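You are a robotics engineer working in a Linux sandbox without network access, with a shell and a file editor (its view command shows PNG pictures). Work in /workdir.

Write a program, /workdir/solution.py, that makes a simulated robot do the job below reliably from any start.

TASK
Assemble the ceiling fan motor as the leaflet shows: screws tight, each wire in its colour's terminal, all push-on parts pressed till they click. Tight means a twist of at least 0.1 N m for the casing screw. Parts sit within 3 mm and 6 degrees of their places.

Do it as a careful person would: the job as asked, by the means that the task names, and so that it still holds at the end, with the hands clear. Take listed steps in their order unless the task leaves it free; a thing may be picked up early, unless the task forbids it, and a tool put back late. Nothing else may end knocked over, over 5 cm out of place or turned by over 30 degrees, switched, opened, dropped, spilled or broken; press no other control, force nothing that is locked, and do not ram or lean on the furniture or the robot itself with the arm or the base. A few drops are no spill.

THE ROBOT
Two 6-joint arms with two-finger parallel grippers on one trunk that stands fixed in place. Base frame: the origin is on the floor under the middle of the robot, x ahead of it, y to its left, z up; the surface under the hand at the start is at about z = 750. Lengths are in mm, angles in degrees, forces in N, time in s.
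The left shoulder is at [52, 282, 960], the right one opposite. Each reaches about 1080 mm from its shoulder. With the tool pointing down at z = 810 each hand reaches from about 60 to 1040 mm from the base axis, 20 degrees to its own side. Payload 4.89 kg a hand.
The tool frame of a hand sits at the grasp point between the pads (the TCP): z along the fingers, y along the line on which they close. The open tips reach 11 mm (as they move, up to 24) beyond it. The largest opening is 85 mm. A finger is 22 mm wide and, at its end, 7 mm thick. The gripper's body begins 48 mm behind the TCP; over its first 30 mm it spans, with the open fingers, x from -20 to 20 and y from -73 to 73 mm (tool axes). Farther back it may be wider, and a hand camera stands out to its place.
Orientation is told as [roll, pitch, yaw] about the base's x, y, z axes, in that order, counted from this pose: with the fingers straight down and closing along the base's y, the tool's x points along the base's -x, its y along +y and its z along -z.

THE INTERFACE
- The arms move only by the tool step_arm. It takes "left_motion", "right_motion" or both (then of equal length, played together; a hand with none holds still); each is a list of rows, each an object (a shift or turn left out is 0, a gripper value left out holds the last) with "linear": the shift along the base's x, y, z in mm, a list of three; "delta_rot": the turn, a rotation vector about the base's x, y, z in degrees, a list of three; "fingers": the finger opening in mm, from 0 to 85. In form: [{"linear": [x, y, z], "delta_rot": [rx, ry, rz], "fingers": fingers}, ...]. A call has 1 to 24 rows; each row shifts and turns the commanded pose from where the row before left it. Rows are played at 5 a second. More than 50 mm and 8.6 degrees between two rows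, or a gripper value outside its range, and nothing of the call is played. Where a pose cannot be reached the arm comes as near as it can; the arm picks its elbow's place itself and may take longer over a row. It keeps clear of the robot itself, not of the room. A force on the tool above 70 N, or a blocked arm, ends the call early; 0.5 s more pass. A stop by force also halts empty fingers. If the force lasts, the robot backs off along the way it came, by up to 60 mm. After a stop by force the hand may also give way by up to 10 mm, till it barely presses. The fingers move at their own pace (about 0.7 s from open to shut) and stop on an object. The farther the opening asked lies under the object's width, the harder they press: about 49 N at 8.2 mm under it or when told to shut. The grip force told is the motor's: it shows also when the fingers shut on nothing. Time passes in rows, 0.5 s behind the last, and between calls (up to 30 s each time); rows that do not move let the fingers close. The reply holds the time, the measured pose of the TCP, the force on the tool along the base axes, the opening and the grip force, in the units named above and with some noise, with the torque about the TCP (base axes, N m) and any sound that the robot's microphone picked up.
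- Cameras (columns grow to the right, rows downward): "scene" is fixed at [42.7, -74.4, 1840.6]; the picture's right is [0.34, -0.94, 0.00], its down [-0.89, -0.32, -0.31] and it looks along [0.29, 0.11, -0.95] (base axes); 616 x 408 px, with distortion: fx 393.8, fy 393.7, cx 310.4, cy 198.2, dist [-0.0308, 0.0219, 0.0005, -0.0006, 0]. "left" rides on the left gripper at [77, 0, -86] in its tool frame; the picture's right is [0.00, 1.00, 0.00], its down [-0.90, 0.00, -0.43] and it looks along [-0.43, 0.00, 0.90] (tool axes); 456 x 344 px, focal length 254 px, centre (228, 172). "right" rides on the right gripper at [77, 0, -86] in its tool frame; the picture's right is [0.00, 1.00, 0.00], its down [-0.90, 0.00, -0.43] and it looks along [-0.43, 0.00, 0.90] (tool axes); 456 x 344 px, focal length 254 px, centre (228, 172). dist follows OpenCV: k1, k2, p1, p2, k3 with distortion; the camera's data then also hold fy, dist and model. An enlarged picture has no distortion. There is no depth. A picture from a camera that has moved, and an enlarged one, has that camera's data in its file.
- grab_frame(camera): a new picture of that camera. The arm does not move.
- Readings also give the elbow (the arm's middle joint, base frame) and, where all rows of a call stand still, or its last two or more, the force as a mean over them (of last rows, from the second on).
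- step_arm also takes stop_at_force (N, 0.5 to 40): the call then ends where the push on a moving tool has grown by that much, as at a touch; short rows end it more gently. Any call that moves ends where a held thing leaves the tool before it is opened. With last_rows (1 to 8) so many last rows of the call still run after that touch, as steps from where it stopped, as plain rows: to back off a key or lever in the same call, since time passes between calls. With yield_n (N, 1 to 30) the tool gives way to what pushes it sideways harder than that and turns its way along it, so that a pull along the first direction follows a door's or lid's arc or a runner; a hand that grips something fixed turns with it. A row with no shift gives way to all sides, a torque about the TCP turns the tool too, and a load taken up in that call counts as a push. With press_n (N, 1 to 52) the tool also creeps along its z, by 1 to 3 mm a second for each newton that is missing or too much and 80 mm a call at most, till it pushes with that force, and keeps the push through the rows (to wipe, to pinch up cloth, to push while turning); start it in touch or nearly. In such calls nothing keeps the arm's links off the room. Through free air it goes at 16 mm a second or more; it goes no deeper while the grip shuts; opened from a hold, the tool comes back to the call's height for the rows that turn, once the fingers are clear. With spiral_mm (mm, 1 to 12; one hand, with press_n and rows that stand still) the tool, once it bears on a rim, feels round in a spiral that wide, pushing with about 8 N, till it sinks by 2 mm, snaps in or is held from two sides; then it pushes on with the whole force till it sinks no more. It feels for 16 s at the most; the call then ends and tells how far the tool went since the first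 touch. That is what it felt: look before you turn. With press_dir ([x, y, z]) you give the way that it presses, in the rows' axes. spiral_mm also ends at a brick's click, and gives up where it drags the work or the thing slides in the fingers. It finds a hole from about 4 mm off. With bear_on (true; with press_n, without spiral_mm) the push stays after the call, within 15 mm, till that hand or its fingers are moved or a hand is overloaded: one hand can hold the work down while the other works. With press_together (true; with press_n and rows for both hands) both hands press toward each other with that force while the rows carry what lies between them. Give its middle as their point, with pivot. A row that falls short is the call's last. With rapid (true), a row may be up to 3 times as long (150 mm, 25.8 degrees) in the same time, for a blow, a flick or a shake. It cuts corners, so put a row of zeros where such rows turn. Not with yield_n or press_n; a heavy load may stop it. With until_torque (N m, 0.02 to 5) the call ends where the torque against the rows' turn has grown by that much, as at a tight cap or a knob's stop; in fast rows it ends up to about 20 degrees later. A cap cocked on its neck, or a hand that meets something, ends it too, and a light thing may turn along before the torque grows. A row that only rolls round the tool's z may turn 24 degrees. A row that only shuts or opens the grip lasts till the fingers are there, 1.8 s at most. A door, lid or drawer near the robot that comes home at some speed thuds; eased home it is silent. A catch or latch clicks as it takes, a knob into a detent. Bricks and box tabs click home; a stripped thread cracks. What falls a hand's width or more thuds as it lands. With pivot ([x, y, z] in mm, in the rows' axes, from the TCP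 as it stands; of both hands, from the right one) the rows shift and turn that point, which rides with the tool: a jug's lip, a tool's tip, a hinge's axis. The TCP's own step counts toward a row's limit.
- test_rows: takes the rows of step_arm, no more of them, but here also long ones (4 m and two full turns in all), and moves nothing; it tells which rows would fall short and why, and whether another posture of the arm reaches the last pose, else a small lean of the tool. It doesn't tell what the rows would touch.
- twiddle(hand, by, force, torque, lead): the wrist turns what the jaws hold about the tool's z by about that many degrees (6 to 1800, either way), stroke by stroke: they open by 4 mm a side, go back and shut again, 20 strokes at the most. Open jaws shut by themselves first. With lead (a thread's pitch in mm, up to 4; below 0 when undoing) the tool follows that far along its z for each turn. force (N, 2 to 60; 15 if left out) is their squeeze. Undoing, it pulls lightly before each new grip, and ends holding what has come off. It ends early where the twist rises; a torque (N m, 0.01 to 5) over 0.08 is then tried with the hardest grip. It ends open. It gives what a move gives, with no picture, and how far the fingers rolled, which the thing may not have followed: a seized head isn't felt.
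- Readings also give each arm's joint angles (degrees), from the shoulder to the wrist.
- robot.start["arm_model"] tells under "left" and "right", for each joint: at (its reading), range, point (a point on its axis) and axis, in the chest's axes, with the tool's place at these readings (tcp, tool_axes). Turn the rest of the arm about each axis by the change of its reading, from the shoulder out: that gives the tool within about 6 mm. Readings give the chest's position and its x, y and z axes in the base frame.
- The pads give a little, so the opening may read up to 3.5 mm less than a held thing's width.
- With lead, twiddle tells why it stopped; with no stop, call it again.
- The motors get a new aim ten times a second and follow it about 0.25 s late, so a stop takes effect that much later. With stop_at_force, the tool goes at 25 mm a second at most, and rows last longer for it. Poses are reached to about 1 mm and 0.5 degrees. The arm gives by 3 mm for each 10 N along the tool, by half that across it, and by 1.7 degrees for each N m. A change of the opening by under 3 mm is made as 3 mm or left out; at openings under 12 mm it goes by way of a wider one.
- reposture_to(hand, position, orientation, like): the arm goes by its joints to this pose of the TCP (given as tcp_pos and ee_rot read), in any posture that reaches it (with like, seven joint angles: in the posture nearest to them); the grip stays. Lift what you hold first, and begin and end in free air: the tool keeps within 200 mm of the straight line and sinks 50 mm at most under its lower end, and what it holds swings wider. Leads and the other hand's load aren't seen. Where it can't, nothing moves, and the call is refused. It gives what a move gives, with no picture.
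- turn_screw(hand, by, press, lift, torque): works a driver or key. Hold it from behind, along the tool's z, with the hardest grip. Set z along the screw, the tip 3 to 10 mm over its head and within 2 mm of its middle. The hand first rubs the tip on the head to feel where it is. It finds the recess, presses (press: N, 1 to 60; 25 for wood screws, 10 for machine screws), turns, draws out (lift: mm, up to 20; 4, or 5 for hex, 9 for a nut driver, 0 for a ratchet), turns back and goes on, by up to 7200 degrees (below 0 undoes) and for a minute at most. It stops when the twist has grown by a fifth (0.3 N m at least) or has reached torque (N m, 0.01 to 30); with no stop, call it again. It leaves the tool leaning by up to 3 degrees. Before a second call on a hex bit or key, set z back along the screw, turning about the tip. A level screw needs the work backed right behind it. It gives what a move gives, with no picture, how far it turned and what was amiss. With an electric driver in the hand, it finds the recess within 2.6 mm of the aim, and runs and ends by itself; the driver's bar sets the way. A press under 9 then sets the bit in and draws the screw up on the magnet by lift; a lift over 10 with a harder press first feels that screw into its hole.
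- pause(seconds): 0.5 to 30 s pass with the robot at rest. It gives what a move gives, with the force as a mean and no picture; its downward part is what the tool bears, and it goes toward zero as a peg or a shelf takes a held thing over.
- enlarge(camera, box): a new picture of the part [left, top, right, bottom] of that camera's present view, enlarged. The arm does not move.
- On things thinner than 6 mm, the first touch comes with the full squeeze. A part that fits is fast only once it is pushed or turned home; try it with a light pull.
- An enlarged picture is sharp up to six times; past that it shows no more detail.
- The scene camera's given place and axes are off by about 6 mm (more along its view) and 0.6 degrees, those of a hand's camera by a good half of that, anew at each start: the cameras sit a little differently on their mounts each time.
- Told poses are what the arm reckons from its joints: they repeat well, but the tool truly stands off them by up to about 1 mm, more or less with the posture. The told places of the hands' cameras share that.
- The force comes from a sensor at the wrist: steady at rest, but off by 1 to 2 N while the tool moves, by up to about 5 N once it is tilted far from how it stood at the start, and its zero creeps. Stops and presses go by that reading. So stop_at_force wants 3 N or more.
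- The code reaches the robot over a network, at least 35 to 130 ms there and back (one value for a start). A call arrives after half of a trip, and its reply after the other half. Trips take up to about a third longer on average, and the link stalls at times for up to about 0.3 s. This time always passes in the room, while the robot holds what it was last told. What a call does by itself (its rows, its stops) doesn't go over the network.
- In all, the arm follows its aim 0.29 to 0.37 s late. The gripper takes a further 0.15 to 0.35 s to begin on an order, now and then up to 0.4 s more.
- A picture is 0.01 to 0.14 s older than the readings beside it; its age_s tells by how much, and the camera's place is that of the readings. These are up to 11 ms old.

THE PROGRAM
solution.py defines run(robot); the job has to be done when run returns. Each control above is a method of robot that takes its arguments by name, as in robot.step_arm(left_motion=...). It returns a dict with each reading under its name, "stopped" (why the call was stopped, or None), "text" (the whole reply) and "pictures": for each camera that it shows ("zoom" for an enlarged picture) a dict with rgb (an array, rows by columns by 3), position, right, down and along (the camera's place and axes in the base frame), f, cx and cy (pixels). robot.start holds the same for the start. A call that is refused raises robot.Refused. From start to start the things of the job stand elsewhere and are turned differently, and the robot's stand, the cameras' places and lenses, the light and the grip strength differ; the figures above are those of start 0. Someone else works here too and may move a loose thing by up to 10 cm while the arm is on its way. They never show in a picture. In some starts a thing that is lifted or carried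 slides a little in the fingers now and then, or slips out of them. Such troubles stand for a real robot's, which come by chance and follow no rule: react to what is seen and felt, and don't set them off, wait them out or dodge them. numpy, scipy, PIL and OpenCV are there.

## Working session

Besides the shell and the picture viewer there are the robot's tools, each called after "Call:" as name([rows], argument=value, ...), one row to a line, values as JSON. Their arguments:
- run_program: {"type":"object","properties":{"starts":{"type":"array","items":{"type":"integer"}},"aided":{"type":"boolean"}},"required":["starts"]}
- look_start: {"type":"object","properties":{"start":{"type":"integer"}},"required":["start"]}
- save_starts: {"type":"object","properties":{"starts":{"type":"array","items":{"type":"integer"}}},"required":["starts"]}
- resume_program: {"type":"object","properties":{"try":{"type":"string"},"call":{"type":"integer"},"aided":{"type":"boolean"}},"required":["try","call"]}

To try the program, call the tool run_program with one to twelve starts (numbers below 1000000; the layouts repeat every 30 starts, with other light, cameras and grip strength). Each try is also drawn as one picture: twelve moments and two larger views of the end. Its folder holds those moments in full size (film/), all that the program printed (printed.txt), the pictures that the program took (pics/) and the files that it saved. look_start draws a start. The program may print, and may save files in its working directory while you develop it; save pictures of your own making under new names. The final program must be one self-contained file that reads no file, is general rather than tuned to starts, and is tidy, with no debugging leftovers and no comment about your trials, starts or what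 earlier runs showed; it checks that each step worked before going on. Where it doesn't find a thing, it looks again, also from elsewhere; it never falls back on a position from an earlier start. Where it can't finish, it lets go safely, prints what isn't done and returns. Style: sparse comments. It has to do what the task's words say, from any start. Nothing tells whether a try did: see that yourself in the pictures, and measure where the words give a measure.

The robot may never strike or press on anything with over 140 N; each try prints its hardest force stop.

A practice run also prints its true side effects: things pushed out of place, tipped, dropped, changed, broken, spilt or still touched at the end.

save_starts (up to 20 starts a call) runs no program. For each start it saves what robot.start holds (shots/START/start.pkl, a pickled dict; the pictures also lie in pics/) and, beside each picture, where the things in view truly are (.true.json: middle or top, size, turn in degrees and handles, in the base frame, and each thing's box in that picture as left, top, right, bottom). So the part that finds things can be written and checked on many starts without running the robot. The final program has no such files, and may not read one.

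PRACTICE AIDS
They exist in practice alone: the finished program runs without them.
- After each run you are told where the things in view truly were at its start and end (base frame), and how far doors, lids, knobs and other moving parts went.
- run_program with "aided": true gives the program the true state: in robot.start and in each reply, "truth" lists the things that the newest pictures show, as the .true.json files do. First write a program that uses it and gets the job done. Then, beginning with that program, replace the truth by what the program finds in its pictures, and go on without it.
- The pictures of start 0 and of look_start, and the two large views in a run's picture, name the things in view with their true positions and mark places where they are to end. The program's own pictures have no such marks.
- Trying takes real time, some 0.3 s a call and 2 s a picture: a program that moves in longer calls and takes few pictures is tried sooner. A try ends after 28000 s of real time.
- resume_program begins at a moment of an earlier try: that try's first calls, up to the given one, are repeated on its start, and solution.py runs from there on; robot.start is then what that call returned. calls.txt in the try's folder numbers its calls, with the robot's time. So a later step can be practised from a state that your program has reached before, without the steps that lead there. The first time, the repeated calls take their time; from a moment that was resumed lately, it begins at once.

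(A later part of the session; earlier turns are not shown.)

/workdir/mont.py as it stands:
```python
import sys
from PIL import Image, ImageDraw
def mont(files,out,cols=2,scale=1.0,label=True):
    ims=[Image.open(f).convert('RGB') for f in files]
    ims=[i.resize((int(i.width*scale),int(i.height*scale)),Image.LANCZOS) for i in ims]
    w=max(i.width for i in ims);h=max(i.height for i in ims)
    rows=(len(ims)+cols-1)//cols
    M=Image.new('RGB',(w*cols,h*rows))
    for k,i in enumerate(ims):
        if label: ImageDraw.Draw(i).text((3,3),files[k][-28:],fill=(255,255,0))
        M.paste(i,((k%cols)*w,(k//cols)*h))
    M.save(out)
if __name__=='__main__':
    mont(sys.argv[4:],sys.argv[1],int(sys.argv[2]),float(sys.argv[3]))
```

```bash
cd /workdir; python3 mont.py m.png 3 1 runs/003_start7/pics/*zoom.png; python3 - <<'E'
import json,pickle,numpy as np
for s in range(10):
    d=pickle.load(open(f'shots/{s}/start.pkl','rb'))
    T={}
    for c in ['scene','left','right']:
        for t in json.load(open(f'shots/{s}/pics/000_{c}.true.json'))['things']:
            T[(t['name'],tuple(t['centre']))]=t
    b=[t for t in T.values() if t['name']=='fan rotor'][0]
    print(s,d['left_tcp_pos'],d['right_tcp_pos'],d['left_ee_rot'],d['right_ee_rot'],d['chest position'],d['pictures']['scene']['position'],d['pictures']['scene']['f'],d['pictures']['left']['f'],b['centre'],b['yaw'])
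    a=np.radians(b['yaw']+90);R=np.array([[np.cos(a),np.sin(a)],[-np.sin(a),np.cos(a)]])
    o=[]
    for k in sorted(T):
        t=T[k];p=R@(np.array(t['centre'][:2])-b['centre'][:2])+[60,-215]
        o.append('%s(%d,%d,%d y%d%s)'%(t['name'].replace('fan ','').replace('-sealed','')[:10],round(p[0]),round(p[1]),t['centre'][2],t['yaw']-b['yaw'],' t%d'%t['tilt'] if t['tilt'] else ''))
    print('   ',' '.join(o))
E
```

```text
0 [604.2, 253.8, 1001.4] [535.0, -166.9, 1105.1] [0.0, 0.0, 0.0] [0.0, 0.0, 0.0] [0.1, 0.1, 960.1] [  42.7  -74.4 1840.6] 393.8 253.5 [524.0, -105.0, 773.0] -90.0
    black wire(-35,-330,798 y0) blue beari(-150,275,775 y0) brass spac(-200,308,770 y204) casing scr(25,153,766 y82 t79) job board(-20,0,763 y0) leaflet(324,13,883 y10) rotor(60,-215,773 y0) lower casi(0,0,777 y0) nylon term(-184,-60,771 y-52) red wire t(10,-330,798 y0) red bearin(-150,345,775 y0) rubber sha(137,-389,770 y134) running ca(-169,-364,775 y-26 t90) stop colla(-150,150,775 y0) upper casi(48,349,784 y253) wound stat(-125,-215,828 y-87)
1 [552.2, 247.5, 1036.7] [539.4, -150.3, 1094.6] [0.1, 0.0, 0.0] [0.0, 0.0, 0.0] [-0.1, 0.1, 959.9] [ -19.1    6.6 1482.3] 292.1 253.5 [474.0, -205.0, 773.0] -90.0
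    black wire(-35,-330,798 y0) blue wire (-80,-330,798 y0) blue beari(-150,275,775 y0) brass spac(-194,124,770 y-80) casing scr(-214,-236,754 y-84 t79) casing scr(-124,228,766 y227 t79) leaflet(316,25,883 y-11) rotor(60,-215,773 y0) nylon term(-161,-32,771 y61) red wire t(10,-330,798 y0) red bearin(-150,345,775 y0) rubber sha(135,-78,770 y164) running ca(-202,-339,775 y107 t91) stop colla(-150,150,775 y0) upper casi(56,366,784 y-89) wound stat(-110,-205,828 y20)
2 [536.6, 162.3, 1101.2] [573.1, -246.6, 1096.8] [0.0, 0.0, 0.0] [0.0, 0.0, 0.0] [-0.2, -0.0, 959.9] [ 204.5  -65.4 1866.6] 504.4 253.5 [524.0, -205.0, 773.0] -90.0
    black wire(-35,-330,798 y0) blue wire (-80,-330,798 y0) blue beari(-150,275,775 y0) brass spac(-204,145,770 y118) casing scr(-198,238,766 y79 t79) casing scr(-186,340,766 y117 t79) casing scr(-123,93,766 y183 t79) rotor(60,-215,773 y0) nylon term(-156,-35,771 y89) red wire t(10,-330,798 y0) red bearin(-150,345,775 y0) rubber sha(154,-384,770 y-55) running ca(-200,-311,775 y-10 t90) stop colla(-150,150,775 y0) upper casi(25,275,784 y25) wound stat(-110,-205,828 y20)
3 [518.0, 214.8, 1097.8] [544.7, -358.2, 1107.4] [0.0, 0.0, 0.0] [0.0, 0.0, 0.0] [0.2, -0.0, 960.0] [  42.7 -691.4 1479.3] 539.4 253.5 [624.0, -255.0, 773.0] -90.0
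    black wire(-35,-330,798 y0) blue wire (-80,-330,798 y0) blue beari(-150,275,775 y0) brass spac(-91,171,770 y264) casing scr(-227,189,754 y249 t79) casing scr(-225,132,754 y226 t79) casing scr(25,183,766 y91 t79) rotor(60,-215,773 y0) nylon term(-165,11,771 y43) red wire t(10,-330,798 y0) red bearin(-150,345,775 y0) rubber sha(160,-351,770 y260) running ca(-183,-399,775 y64 t90) stop colla(-150,150,775 y0) upper casi(54,353,784 y-84) wound stat(-110,-205,828 y20)
4 [618.0, 239.7, 1069.7] [626.2, -211.1, 1022.7] [0.0, 0.0, 0.0] [0.0, 0.0, 0.0] [-0.1, -0.2, 960.0] [  70.9 -687.1 1425.7] 515.9 253.5 [574.0, -155.0, 773.0] -90.0
    black wire(-35,-330,798 y0) blue wire (-80,-330,798 y0) blue beari(-150,275,775 y0) brass spac(-178,215,770 y-87) casing scr(-190,309,766 y166 t79) casing scr(-188,38,766 y-79 t79) casing scr(12,171,766 y134 t79) rotor(60,-215,773 y0) nylon term(-161,-68,771 y12) red wire t(10,-330,798 y0) red bearin(-150,345,775 y0) rubber sha(102,-383,770 y-38) running ca(-167,-390,775 y-63 t90) stop colla(-150,150,775 y0) upper casi(31,381,784 y110) wound stat(-110,-205,828 y20)
5 [655.5, 352.0, 1064.3] [578.2, -225.1, 1099.3] [0.1, 0.0, -0.1] [0.0, 0.1, 0.1] [0.0, -0.0, 960.1] [ 367.3 -725.5 1394.8] 434.2 253.5 [624.0, -155.0, 773.0] -90.0
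    black wire(-35,-330,798 y0) blue wire (-80,-330,798 y0) blue beari(-150,275,775 y0) brass spac(-194,311,770 y104) casing scr(9,144,766 y245 t79) rotor(60,-215,773 y0) lower casi(0,0,777 y0) nylon term(-161,-68,771 y12) red screwd(-35,-405,777 y-90) red wire t(10,-330,798 y0) red bearin(-150,345,775 y0) rubber sha(103,-347,770 y41) running ca(-193,-388,776 y-61 t90) stop colla(-150,150,775 y0) upper casi(30,306,784 y197) wound stat(-170,-227,825 y56 t11)
6 [538.6, 155.2, 1058.8] [534.0, -360.7, 1010.4] [-0.1, 0.0, 0.1] [0.0, 0.0, 0.0] [0.1, -0.0, 960.0] [ 113.6 -105.3 1872.6] 480.7 253.5 [474.0, -255.0, 773.0] -90.0
    black wire(-35,-330,798 y0) blue wire (-80,-330,798 y0) blue beari(-150,275,775 y0) brass spac(-202,13,770 y55) casing scr(-213,208,754 y-79 t79) casing scr(-184,118,766 y207 t79) casing scr(-127,111,766 y-3 t79) rotor(60,-215,773 y0) nylon term(-161,-68,771 y12) red wire t(10,-330,798 y0) red bearin(-150,345,775 y0) rubber sha(132,-335,770 y123) running ca(-194,-322,775 y110 t90) stop colla(-150,150,775 y0) upper casi(32,332,784 y254) wound stat(-110,-205,828 y20)
7 [656.6, 297.1, 1034.1] [539.4, -151.7, 1072.6] [0.0, -0.1, 0.0] [0.0, 0.0, 0.0] [0.1, 0.0, 960.1] [  50.   -32.1 1822.1] 505.7 253.5 [524.0, -155.0, 773.0] -90.0
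    black wire(-35,-330,798 y0) blue wire (-80,-330,798 y0) blue beari(-150,275,775 y0) brass spac(-156,389,770 y71) casing scr(-213,282,754 y-24 t79) casing scr(-187,256,766 y186 t79) casing scr(-134,181,766 y25 t79) rotor(60,-215,773 y0) nylon term(-188,-66,771 y217) red wire t(10,-330,798 y0) red bearin(-150,345,775 y0) rubber sha(103,-383,770 y57) running ca(-178,-378,776 y210 t90) stop colla(-150,150,775 y0) upper casi(31,369,784 y69) wound stat(-175,-238,824 y84 t10)
8 [652.1, 202.4, 1002.3] [489.8, -271.2, 1083.7] [0.0, 0.0, 0.0] [0.2, 0.0, 0.0] [0.0, -0.1, 960.2] [  272.2 -1019.1  1696.3] 539.4 253.5 [524.0, -205.0, 773.0] -90.0
    black wire(-35,-330,798 y0) blue wire (-80,-330,798 y0) blue beari(-150,275,775 y0) brass spac(-200,359,770 y30) casing scr(-231,-90,754 y265 t74) casing scr(-228,-236,754 y252 t78) leaflet(321,-49,883 y11) rotor(60,-215,773 y0) nylon term(-161,-68,771 y12) red wire t(10,-330,798 y0) red bearin(-150,345,775 y0) rubber sha(136,-370,770 y98) running ca(-120,-316,775 y-16 t90) stop colla(-150,150,775 y0) upper casi(25,275,784 y25) wound stat(-110,-205,828 y20)
9 [615.4, 197.9, 1075.2] [605.8, -335.9, 1020.8] [0.0, 0.0, 0.0] [0.0, 0.0, 0.1] [0.1, 0.0, 960.0] [ 152.7  161.5 1837.8] 481.4 253.5 [624.0, -205.0, 773.0] -90.0
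    black wire(-35,-330,798 y0) blue wire (-80,-330,798 y0) blue beari(-150,275,775 y0) brass spac(-178,457,761 y267 t90) casing scr(-215,-117,754 y64 t79) casing scr(-209,108,760 y-48 t31) casing scr(-139,98,766 y210 t79) rotor(60,-215,773 y0) nylon term(-161,-68,771 y12) red wire t(10,-330,798 y0) red bearin(-150,345,775 y0) rubber sha(138,-344,770 y70) running ca(-167,-383,775 y-9 t90) stop colla(-150,150,775 y0) upper casi(44,366,784 y262) wound stat(-110,-205,828 y20)
```

View /workdir/m.png

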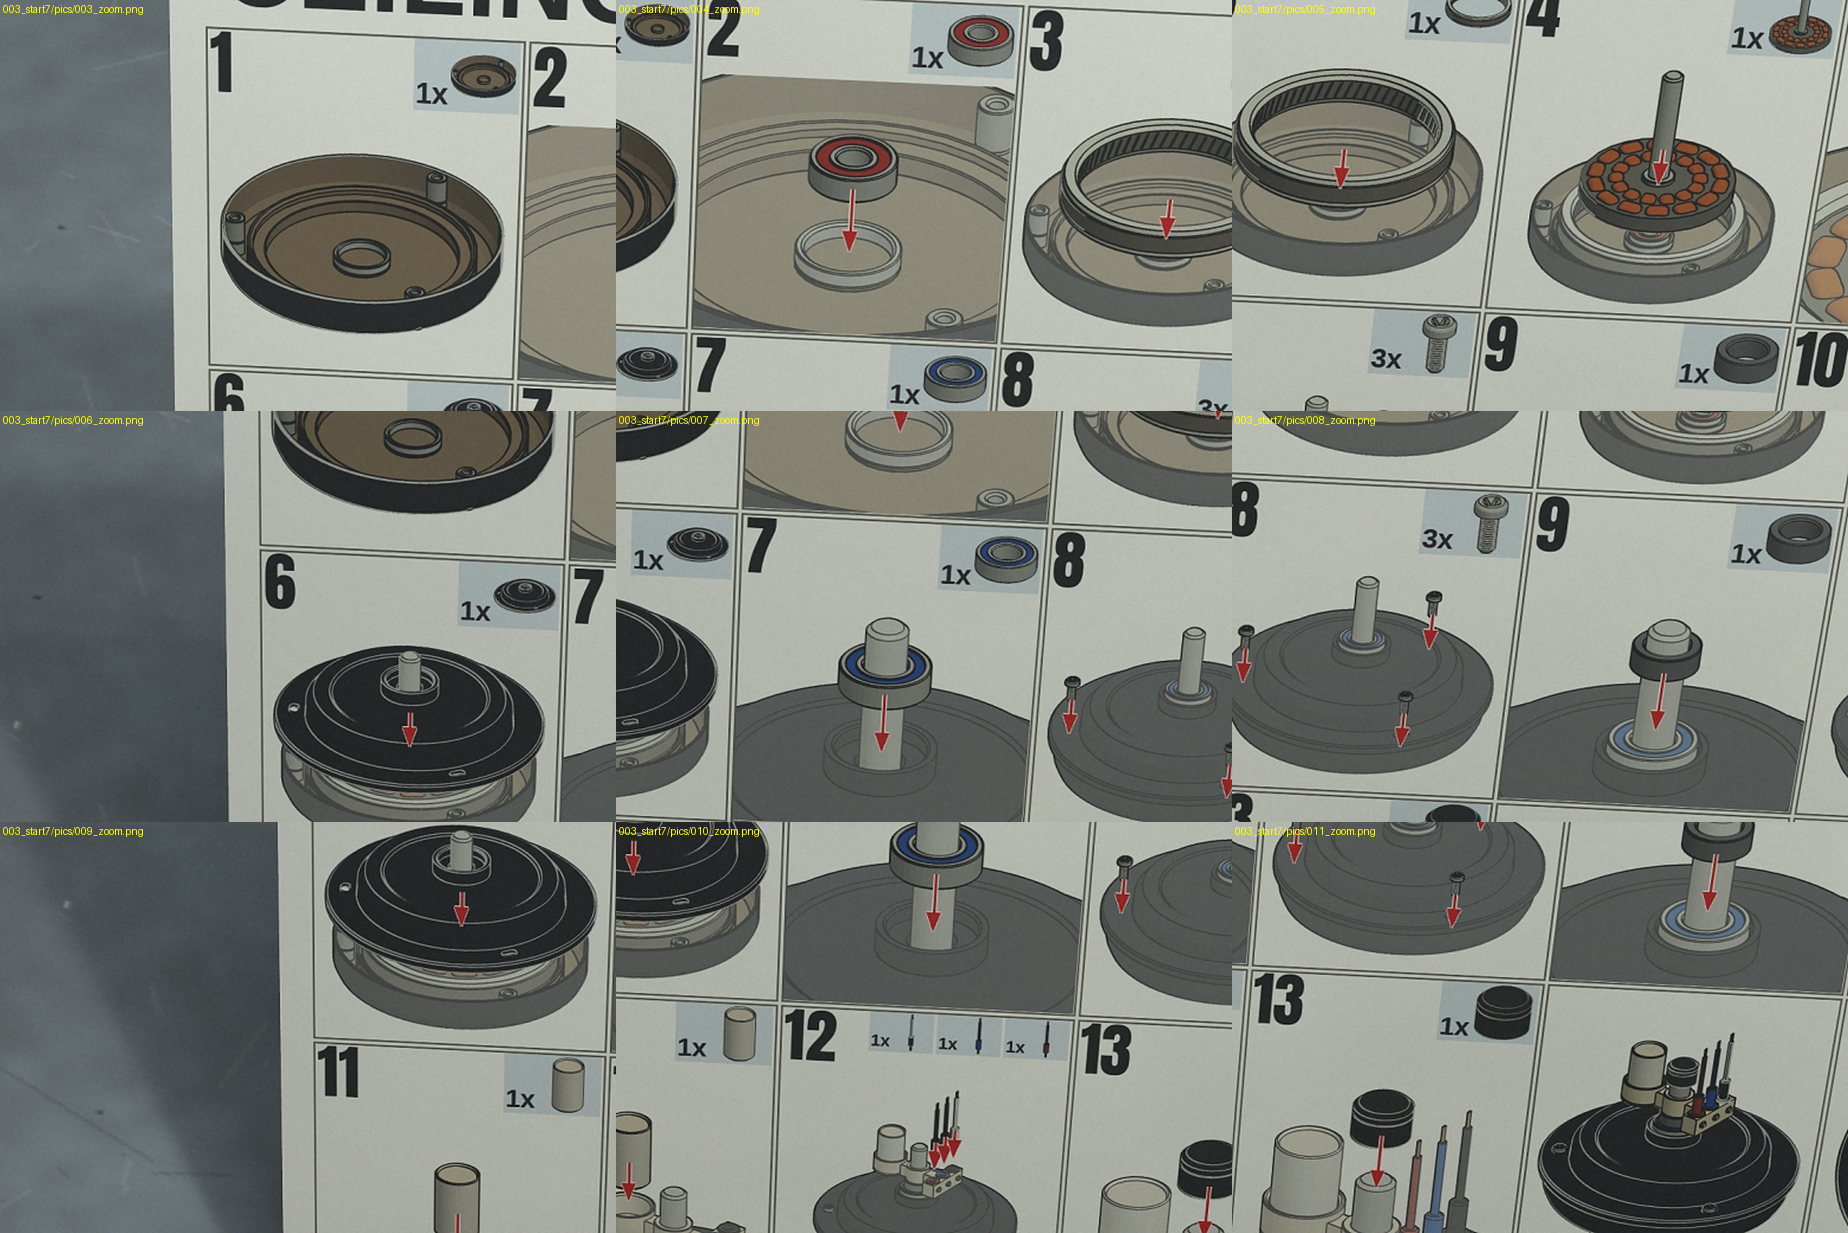

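```bash
cd /workdir; cat > solution.py <<'E'
import numpy as np
from PIL import Image
def run(robot):
    r=robot.step_arm(left_motion=[{'linear':[-10,30,10]}]*8,right_motion=[{'linear':[-10,-30,0]}]*8)
    for cx,cy in [(440,48),(432,85),(300,112),(345,115),(385,116),(425,118)]:
        r=robot.enlarge(camera='scene',box=[cx-33,cy-22,cx+33,cy+22])
E
ls
```

```text
m.png
mont.py
pics
runs
shots
solution.py
start0
```

Call:
run_program(starts=[7])

```text
start 7: the program ran to its end; ended at 3 s after 7 calls; force stops 0; side effects: none; picture: runs/004_start7/film.png
truly, at the start (base frame, mm): fan rotor middle [524.0, -155.0, 773.0], turned -90.0 degrees; wound stator middle [289.0, -178.0, 824.0], turned -6.0 degrees; brass spacer middle [308.0, 449.0, 770.0], turned -19.0 degrees; upper fan casing middle [495.0, 429.0, 784.0], turned -21.0 degrees; stop collar middle [314.0, 210.0, 775.0], turned -90.0 degrees; red-sealed bearing middle [314.0, 405.0, 775.0], turned -90.0 degrees; blue-sealed bearing middle [314.0, 335.0, 775.0], turned -90.0 degrees; casing screw middle [251.0, 342.0, 754.0], turned -114.0 degrees; casing screw middle [277.0, 316.0, 766.0], turned 96.0 degrees; casing screw middle [330.0, 241.0, 766.0], turned -65.0 degrees; nylon terminal holder middle [276.0, -6.0, 771.0], turned 127.0 degrees; running capacitor middle [286.0, -318.0, 776.0], turned 120.0 degrees; red wire tail middle [474.0, -270.0, 798.0], turned -90.0 degrees; blue wire tail middle [384.0, -270.0, 798.0], turned -90.0 degrees; black wire tail middle [429.0, -270.0, 798.0], turned -90.0 degrees; rubber shaft cap middle [567.0, -323.0, 770.0], turned -33.0 degrees
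truly, at the end (base frame, mm): fan rotor middle [524.0, -155.0, 773.0], turned -90.0 degrees; wound stator middle [289.0, -178.0, 824.0], turned -6.0 degrees; brass spacer middle [308.0, 449.0, 770.0], turned -19.0 degrees; upper fan casing middle [495.0, 429.0, 784.0], turned -21.0 degrees; stop collar middle [314.0, 210.0, 775.0], turned -90.0 degrees; red-sealed bearing middle [314.0, 405.0, 775.0], turned -90.0 degrees; blue-sealed bearing middle [314.0, 335.0, 775.0], turned -90.0 degrees; casing screw middle [251.0, 342.0, 754.0], turned -114.0 degrees; casing screw middle [277.0, 316.0, 766.0], turned 96.0 degrees; casing screw middle [330.0, 241.0, 766.0], turned -65.0 degrees; nylon terminal holder middle [276.0, -6.0, 771.0], turned 127.0 degrees; running capacitor middle [286.0, -318.0, 776.0], turned 120.0 degrees; red wire tail middle [474.0, -270.0, 798.0], turned -90.0 degrees; blue wire tail middle [384.0, -270.0, 798.0], turned -90.0 degrees; black wire tail middle [429.0, -270.0, 798.0], turned -90.0 degrees; rubber shaft cap middle [567.0, -323.0, 770.0], turned -33.0 degrees
```

```bash
cd /workdir; python3 mont.py m.png 3 1 runs/004_start7/pics/*zoom.png
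```

```text
(no output)
```

View /workdir/m.png

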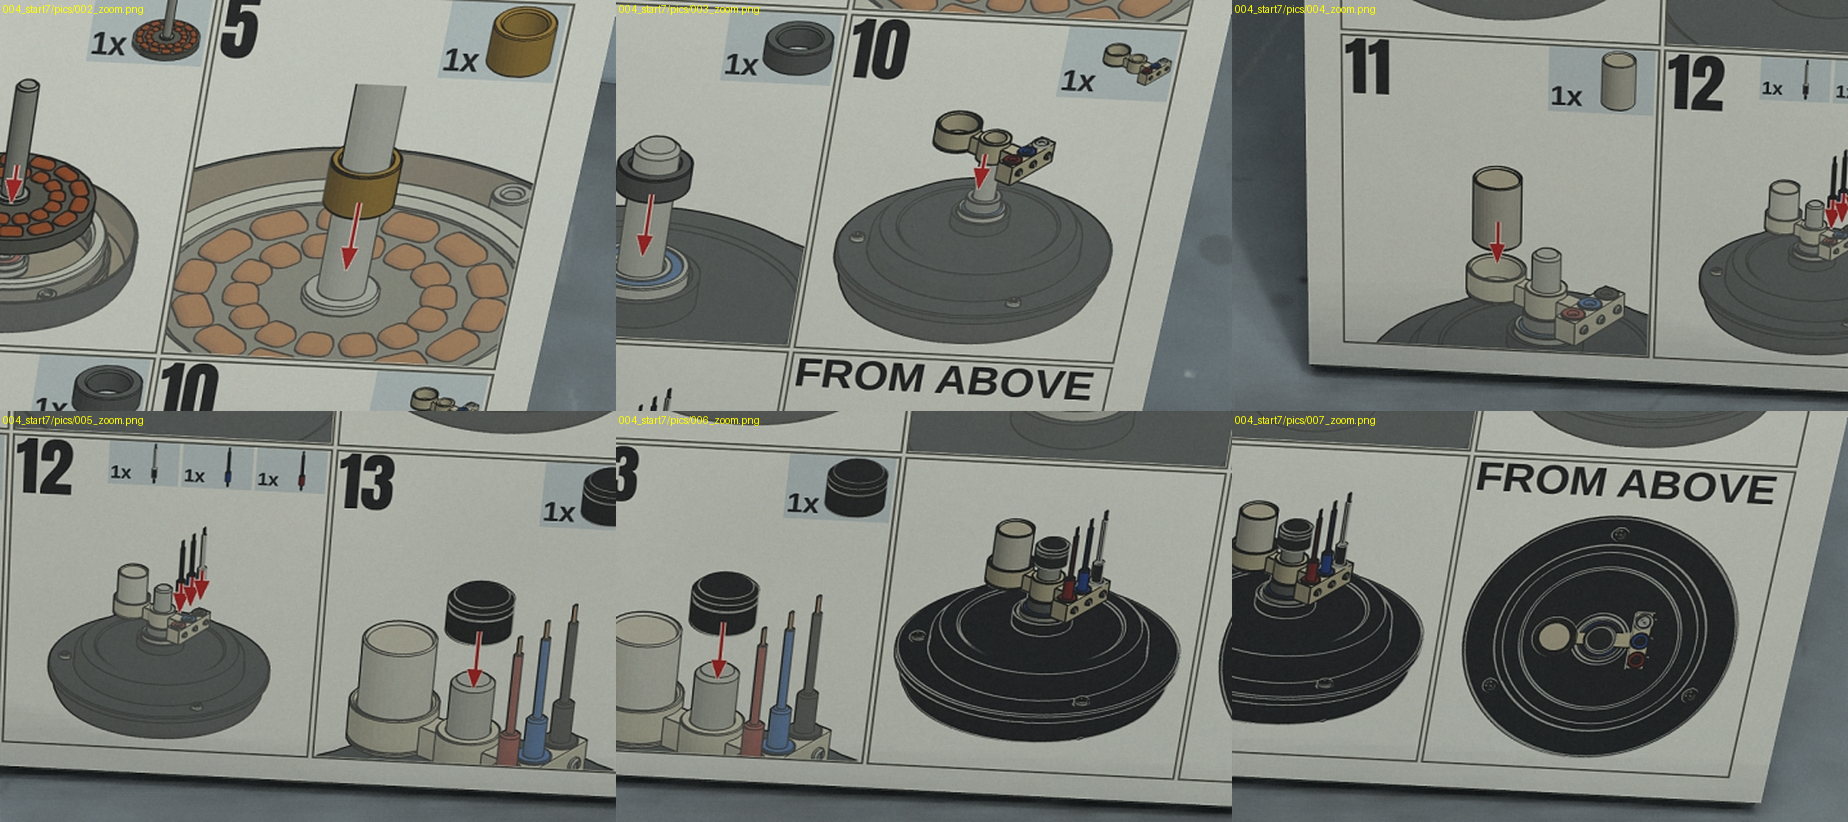

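```bash
cd /workdir; mkdir -p dev
cat > dev/lib0.py <<'E'
import numpy as np, json, pickle
from scipy.spatial.transform import Rotation as Rot
from PIL import Image
R0=np.diag([-1.,1,-1])
CAM_P=np.array([77.,0,-86]); 
_a=np.radians(25.55)
CAM_R=np.array([[0,1,0],[-np.cos(_a),0,-np.sin(_a)],[-np.sin(_a),0,np.cos(_a)]]).T
def rv(v): return Rot.from_rotvec(np.radians(v)).as_matrix()
def Rz(a): return rv([0,0,a])
def Ry(a): return rv([0,a,0])
def Rx(a): return rv([a,0,0])
class B:
    def __init__(s,robot): s.robot=robot; s.r=robot.start; s.n=0
    def pose(s,h): return np.array(s.r[h+'_tcp_pos']),Rot.from_euler('xyz',s.r[h+'_ee_rot'],degrees=True).as_matrix()@R0
    def show(s,h,tag=''):
        r=s.r; print(tag,'t',r['t'],r[h+'_tcp_pos'],r[h+'_ee_rot'],'F',r[h+'_force'],'T',r[h+'_ft_torque'],'op',r[h+'_opening'],r[h+'_gripper_force'],r['stopped'],[l for l in r['text'].split('\n') if not l.startswith(('left','right','chest','t:'))])
    def rows(s,h,rows,**k):
        s.r=s.robot.step_arm(**{h+'_motion':rows},**k); return s.r
    def go(s,h,p,R=None,step=40,fingers=None,**k):
        p0,Ra=s.pose(h); R=Ra if R is None else R
        d=np.array(p,float)-p0; w=np.degrees(Rot.from_matrix(R@Ra.T).as_rotvec())
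        n=int(max(1,np.ceil(np.linalg.norm(d)/step),np.ceil(np.linalg.norm(w)/8)))
        rows=[{'linear':list(d/n),'delta_rot':list(w/n)} for _ in range(n)]
        if fingers is not None: rows[0]['fingers']=fingers
        for i in range(0,n,24): s.rows(h,rows[i:i+24],**k)
    def grip(s,h,w): s.rows(h,[{'fingers':w}])
    def look(s,h,pt,dist,az=0,tilt=25.55):
        R=Rz(az)@Ry(25.55-tilt)@R0
        p=np.array(pt)-dist*(R@CAM_R[:,2])-R@CAM_P
        s.go(h,p,R)
        s.rows(h,[{}]*2)
    def zoom(s,h,pt,size):
        p,R=s.pose(h); c=CAM_R.T@(R.T@(np.array(pt)-p)-CAM_P)
        u,v=228+253.5*c[0]/c[2],172+253.5*c[1]/c[2]; w=253.5*size/c[2]/2
        return s.robot.enlarge(camera=h,box=[u-w*1.32,v-w,u+w*1.32,v+w])['pictures']['zoom']
E
cat > dev/e1.py <<'E'
def run(robot):
    b=B(robot)
    C=np.array([464.,110,0])
    b.go('right',[400,-450,1050])
    L=[((0,0,780),260,220),((0,0,775),200,60),((48,349,785),260,220),((-150,345,775),190,50),((-150,275,775),190,50),((-150,150,775),190,50),((-200,308,770),190,50),((25,153,766),190,35),((-184,-60,771),190,90),((-175,35,768),190,80)]
    for pt,d,sz in L:
        for tilt in (0,55):
            b.look('left',C+pt,d,0,tilt); b.show('left')
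            b.zoom('left',C+pt,sz)
    b.go('left',[400,450,1050],R0)
    L=[((60,-215,773),260,160),((-125,-215,828),260,150),((-35,-330,798),220,110),((137,-389,770),190,50),((-169,-364,775),190,60),((-35,-405,777),260,200)]
    for pt,d,sz in L:
        for tilt in (0,55):
            b.look('right',C+pt,d,0 if tilt==0 else 50,tilt); b.show('right')
            b.zoom('right',C+pt,sz)
E
cat dev/lib0.py dev/e1.py > solution.py
```

```text
(no output)
```

Call:
run_program(starts=[0])

```text
start 0: the program ran to its end; ended at 112 s after 98 calls; force stops 0; side effects: none; picture: runs/005_start0/film.png
truly, at the start (base frame, mm): fan rotor middle [524.0, -105.0, 773.0], turned -90.0 degrees; wound stator middle [339.0, -105.0, 828.0], turned -177.0 degrees; brass spacer middle [264.0, 418.0, 770.0], turned 114.0 degrees; upper fan casing middle [512.0, 459.0, 784.0], turned 163.0 degrees; stop collar middle [314.0, 260.0, 775.0], turned -90.0 degrees; red-sealed bearing middle [314.0, 455.0, 775.0], turned -90.0 degrees; blue-sealed bearing middle [314.0, 385.0, 775.0], turned -90.0 degrees; casing screw middle [489.0, 263.0, 766.0], turned -8.0 degrees; nylon terminal holder middle [280.0, 50.0, 771.0], turned -142.0 degrees; running capacitor middle [295.0, -254.0, 775.0], turned -116.0 degrees; red wire tail middle [474.0, -220.0, 798.0], turned -90.0 degrees; black wire tail middle [429.0, -220.0, 798.0], turned -90.0 degrees; rubber shaft cap middle [601.0, -279.0, 770.0], turned 44.0 degrees; fan leaflet middle [788.0, 123.0, 883.0], turned -80.0 degrees; lower fan casing middle [464.0, 110.0, 777.0], turned -90.0 degrees; fan job board middle [444.0, 110.0, 763.0], turned -90.0 degrees
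truly, at the end (base frame, mm): fan rotor middle [524.0, -105.0, 773.0], turned -90.0 degrees; wound stator middle [339.0, -105.0, 828.0], turned -177.0 degrees; brass spacer middle [264.0, 418.0, 770.0], turned 114.0 degrees; upper fan casing middle [512.0, 459.0, 784.0], turned 163.0 degrees; stop collar middle [314.0, 260.0, 775.0], turned -90.0 degrees; red-sealed bearing middle [314.0, 455.0, 775.0], turned -90.0 degrees; blue-sealed bearing middle [314.0, 385.0, 775.0], turned -90.0 degrees; casing screw middle [489.0, 263.0, 766.0], turned -8.0 degrees; casing screw middle [249.0, -75.0, 754.0], turned -107.0 degrees; nylon terminal holder middle [280.0, 50.0, 771.0], turned -142.0 degrees; running capacitor middle [295.0, -254.0, 775.0], turned -116.0 degrees; red wire tail middle [474.0, -220.0, 798.0], turned -90.0 degrees; blue wire tail middle [384.0, -220.0, 798.0], turned -90.0 degrees; black wire tail middle [429.0, -220.0, 798.0], turned -90.0 degrees; rubber shaft cap middle [601.0, -279.0, 770.0], turned 44.0 degrees; red screwdriver middle [429.0, -295.0, 777.0], turned 180.0 degrees
50.0] [0.0, -3.8, 0.1] F [0.6, 0.0, 0.3] T [0.01, 0.08, 0.01] op 85.2 0.1 None []
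 t 35.5 [346.3, 260.4, 854.5] [-0.1, 25.5, -0.1] F [0.6, 0.0, -0.7] T [0.02, 0.13, 0.0] op 85.2 0.0 None []
 t 38.3 [293.8, 260.3, 849.5] [0.0, -11.1, 0.0] F [-0.1, 0.0, -0.5] T [0.02, -0.04, 0.01] op 85.2 0.1 None []
 t 41.2 [296.1, 417.4, 848.9] [0.1, 25.4, 0.1] F [0.8, -0.3, -0.6] T [0.07, 0.12, 0.0] op 85.2 0.1 None []
 t 43.6 [266.7, 418.0, 845.9] [0.0, 4.5, 0.2] F [0.5, 0.1, 0.4] T [0.0, 0.07, -0.01] op 85.2 0.1 None []
 t 47.2 [520.6, 262.0, 845.0] [0.1, 25.4, -0.1] F [0.3, 0.3, -0.5] T [-0.02, 0.06, 0.02] op 85.2 0.0 None []
 t 50.4 [443.2, 263.5, 837.9] [0.1, -29.3, -0.2] F [-1.0, 1.5, -0.5] T [-0.19, -0.16, -0.1] op 85.2 0.0 None []
 t 53.8 [312.3, 49.7, 851.0] [0.1, 25.4, 0.3] F [0.4, 0.0, 0.2] T [0.03, 0.03, 0.0] op 85.2 0.1 None []
 t 56.9 [234.1, 49.9, 842.9] [0.0, -29.3, 0.0] F [-1.0, 1.4, -0.1] T [-0.17, -0.13, -0.08] op 85.2 0.1 None []
 t 60.3 [321.3, 144.9, 847.8] [-0.1, 25.3, -0.4] F [0.5, -0.2, -0.5] T [0.06, 0.1, -0.02] op 85.2 0.0 None []
 t 63.9 [243.1, 144.9, 839.8] [0.1, -29.2, 0.1] F [-1.4, 1.5, -0.1] T [-0.19, -0.18, -0.09] op 85.2 0.1 None []
 t 70.8 [555.9, -105.3, 923.2] [-0.2, 25.7, 0.1] F [-0.1, 0.0, -0.2] T [-0.02, 0.03, 0.01] op 85.2 0.0 None []
 t 74.6 [457.3, -184.0, 884.9] [0.5, -29.5, 49.8] F [0.4, 0.6, 0.8] T [-0.08, 0.03, 0.01] op 85.2 0.1 None []
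 t 78.5 [370.5, -105.2, 977.5] [0.0, 25.5, 0.1] F [0.1, -0.4, -0.6] T [0.03, 0.09, -0.04] op 85.2 0.0 None []
 t 82.4 [272.7, -184.2, 940.2] [-0.3, -29.6, 50.1] F [0.3, 0.8, 0.7] T [-0.1, 0.0, 0.01] op 85.2 0.1 None []
 t 86.2 [461.5, -220.1, 906.9] [-0.1, 25.7, -0.1] F [-0.1, -0.6, -0.4] T [0.03, 0.05, -0.01] op 85.2 0.0 None []
 t 90.0 [384.1, -273.9, 886.6] [0.1, -29.2, 49.9] F [0.1, 0.2, 1.0] T [-0.06, 0.0, 0.02] op 85.2 0.0 None []
 t 94.1 [632.5, -278.9, 849.8] [0.0, 25.2, 0.2] F [-0.4, -0.3, -0.5] T [0.02, 0.01, -0.01] op 85.2 0.0 None []
 t 97.9 [571.7, -314.8, 842.2] [0.1, -29.6, 49.8] F [0.3, 0.4, 1.0] T [-0.07, 0.01, 0.01] op 85.2 0.0 None []
 t 101.7 [327.9, -253.9, 853.7] [0.1, 25.7, 0.1] F [-0.1, -0.5, -0.2] T [0.06, 0.03, -0.01] op 85.2 0.0 None []
 t 104.9 [289.0, -276.1, 849.6] [6.1, -8.4, 30.3] F [0.0, 0.1, -0.2] T [-0.02, -0.04, 0.01] op 85.2 0.0 None []
 t 107.9 [461.3, -295.0, 925.8] [0.0, 25.5, -0.1] F [-0.2, -0.3, -0.5] T [0.01, 0.03, -0.01] op 85.2 0.1 None []
 t 111.7 [362.5, -373.8, 889.6] [0.1, -29.6, 50.1] F [0.3, 0.8, 1.1] T [-0.14, 0.03, 0.0] op 85.2 0.1 None []
```

```bash
cd /workdir; cat > zm.py <<'E'
import sys,glob
from PIL import Image, ImageDraw
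# zm.py run first last cols scale [rot]
run=glob.glob(f'runs/{int(sys.argv[1]):03d}_*')[0]
fs=sorted(f for f in glob.glob(run+'/pics/*.png') if not f.split('/')[-1].startswith('000'))
fs=sorted(fs,key=lambda f:int(f.split('/')[-1].split('_')[0]))
print(len(fs))
fs=fs[int(sys.argv[2]):int(sys.argv[3])]
cols=int(sys.argv[4]);sc=float(sys.argv[5]);rot=len(sys.argv)>6
ims=[Image.open(f).convert('RGB') for f in fs]
ims=[i.resize((int(i.width*sc),int(i.height*sc)),Image.LANCZOS).rotate(180 if rot else 0) for i in ims]
w=max(i.width for i in ims);h=max(i.height for i in ims)
M=Image.new('RGB',(w*cols,h*((len(ims)+cols-1)//cols)))
for k,i in enumerate(ims):
    ImageDraw.Draw(i).text((3,3),fs[k].split('/')[-1],fill=(255,255,0)); M.paste(i,((k%cols)*w,(k//cols)*h))
M.save('m.png')
E
python3 zm.py 5 0 16 4 1 r; cp m.png m2.png;  python3 zm.py 5 16 32 4 1 r; cat runs/005_start0/calls.txt | head -5; cat runs/005_start0/pics/*zoom.json | head -c 400
```

```text
32
32
1 2.3 s step_arm
2 4.0 s step_arm
3 5.0 s step_arm
4 5.1 s enlarge
5 7.1 s step_arm
{"position": [462.6, 109.5, 1040.8], "right": [0.0014, 1.0, -0.001], "down": [1.0, -0.0014, 0.0008], "along": [0.0008, -0.001, -1.0], "f": 406.9, "cx": 227.8, "cy": 171.8, "age_s": 0.049}{"position": [250.0, 108.8, 929.5], "right": [-0.0014, 1.0, -0.0026], "down": [0.5756, 0.0029, 0.8178], "along": [0.8178, -0.0004, -0.5756], "f": 406.9, "cx": 227.0, "cy": 172.4, "age_s": 0.048}{"position": [461.9
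```

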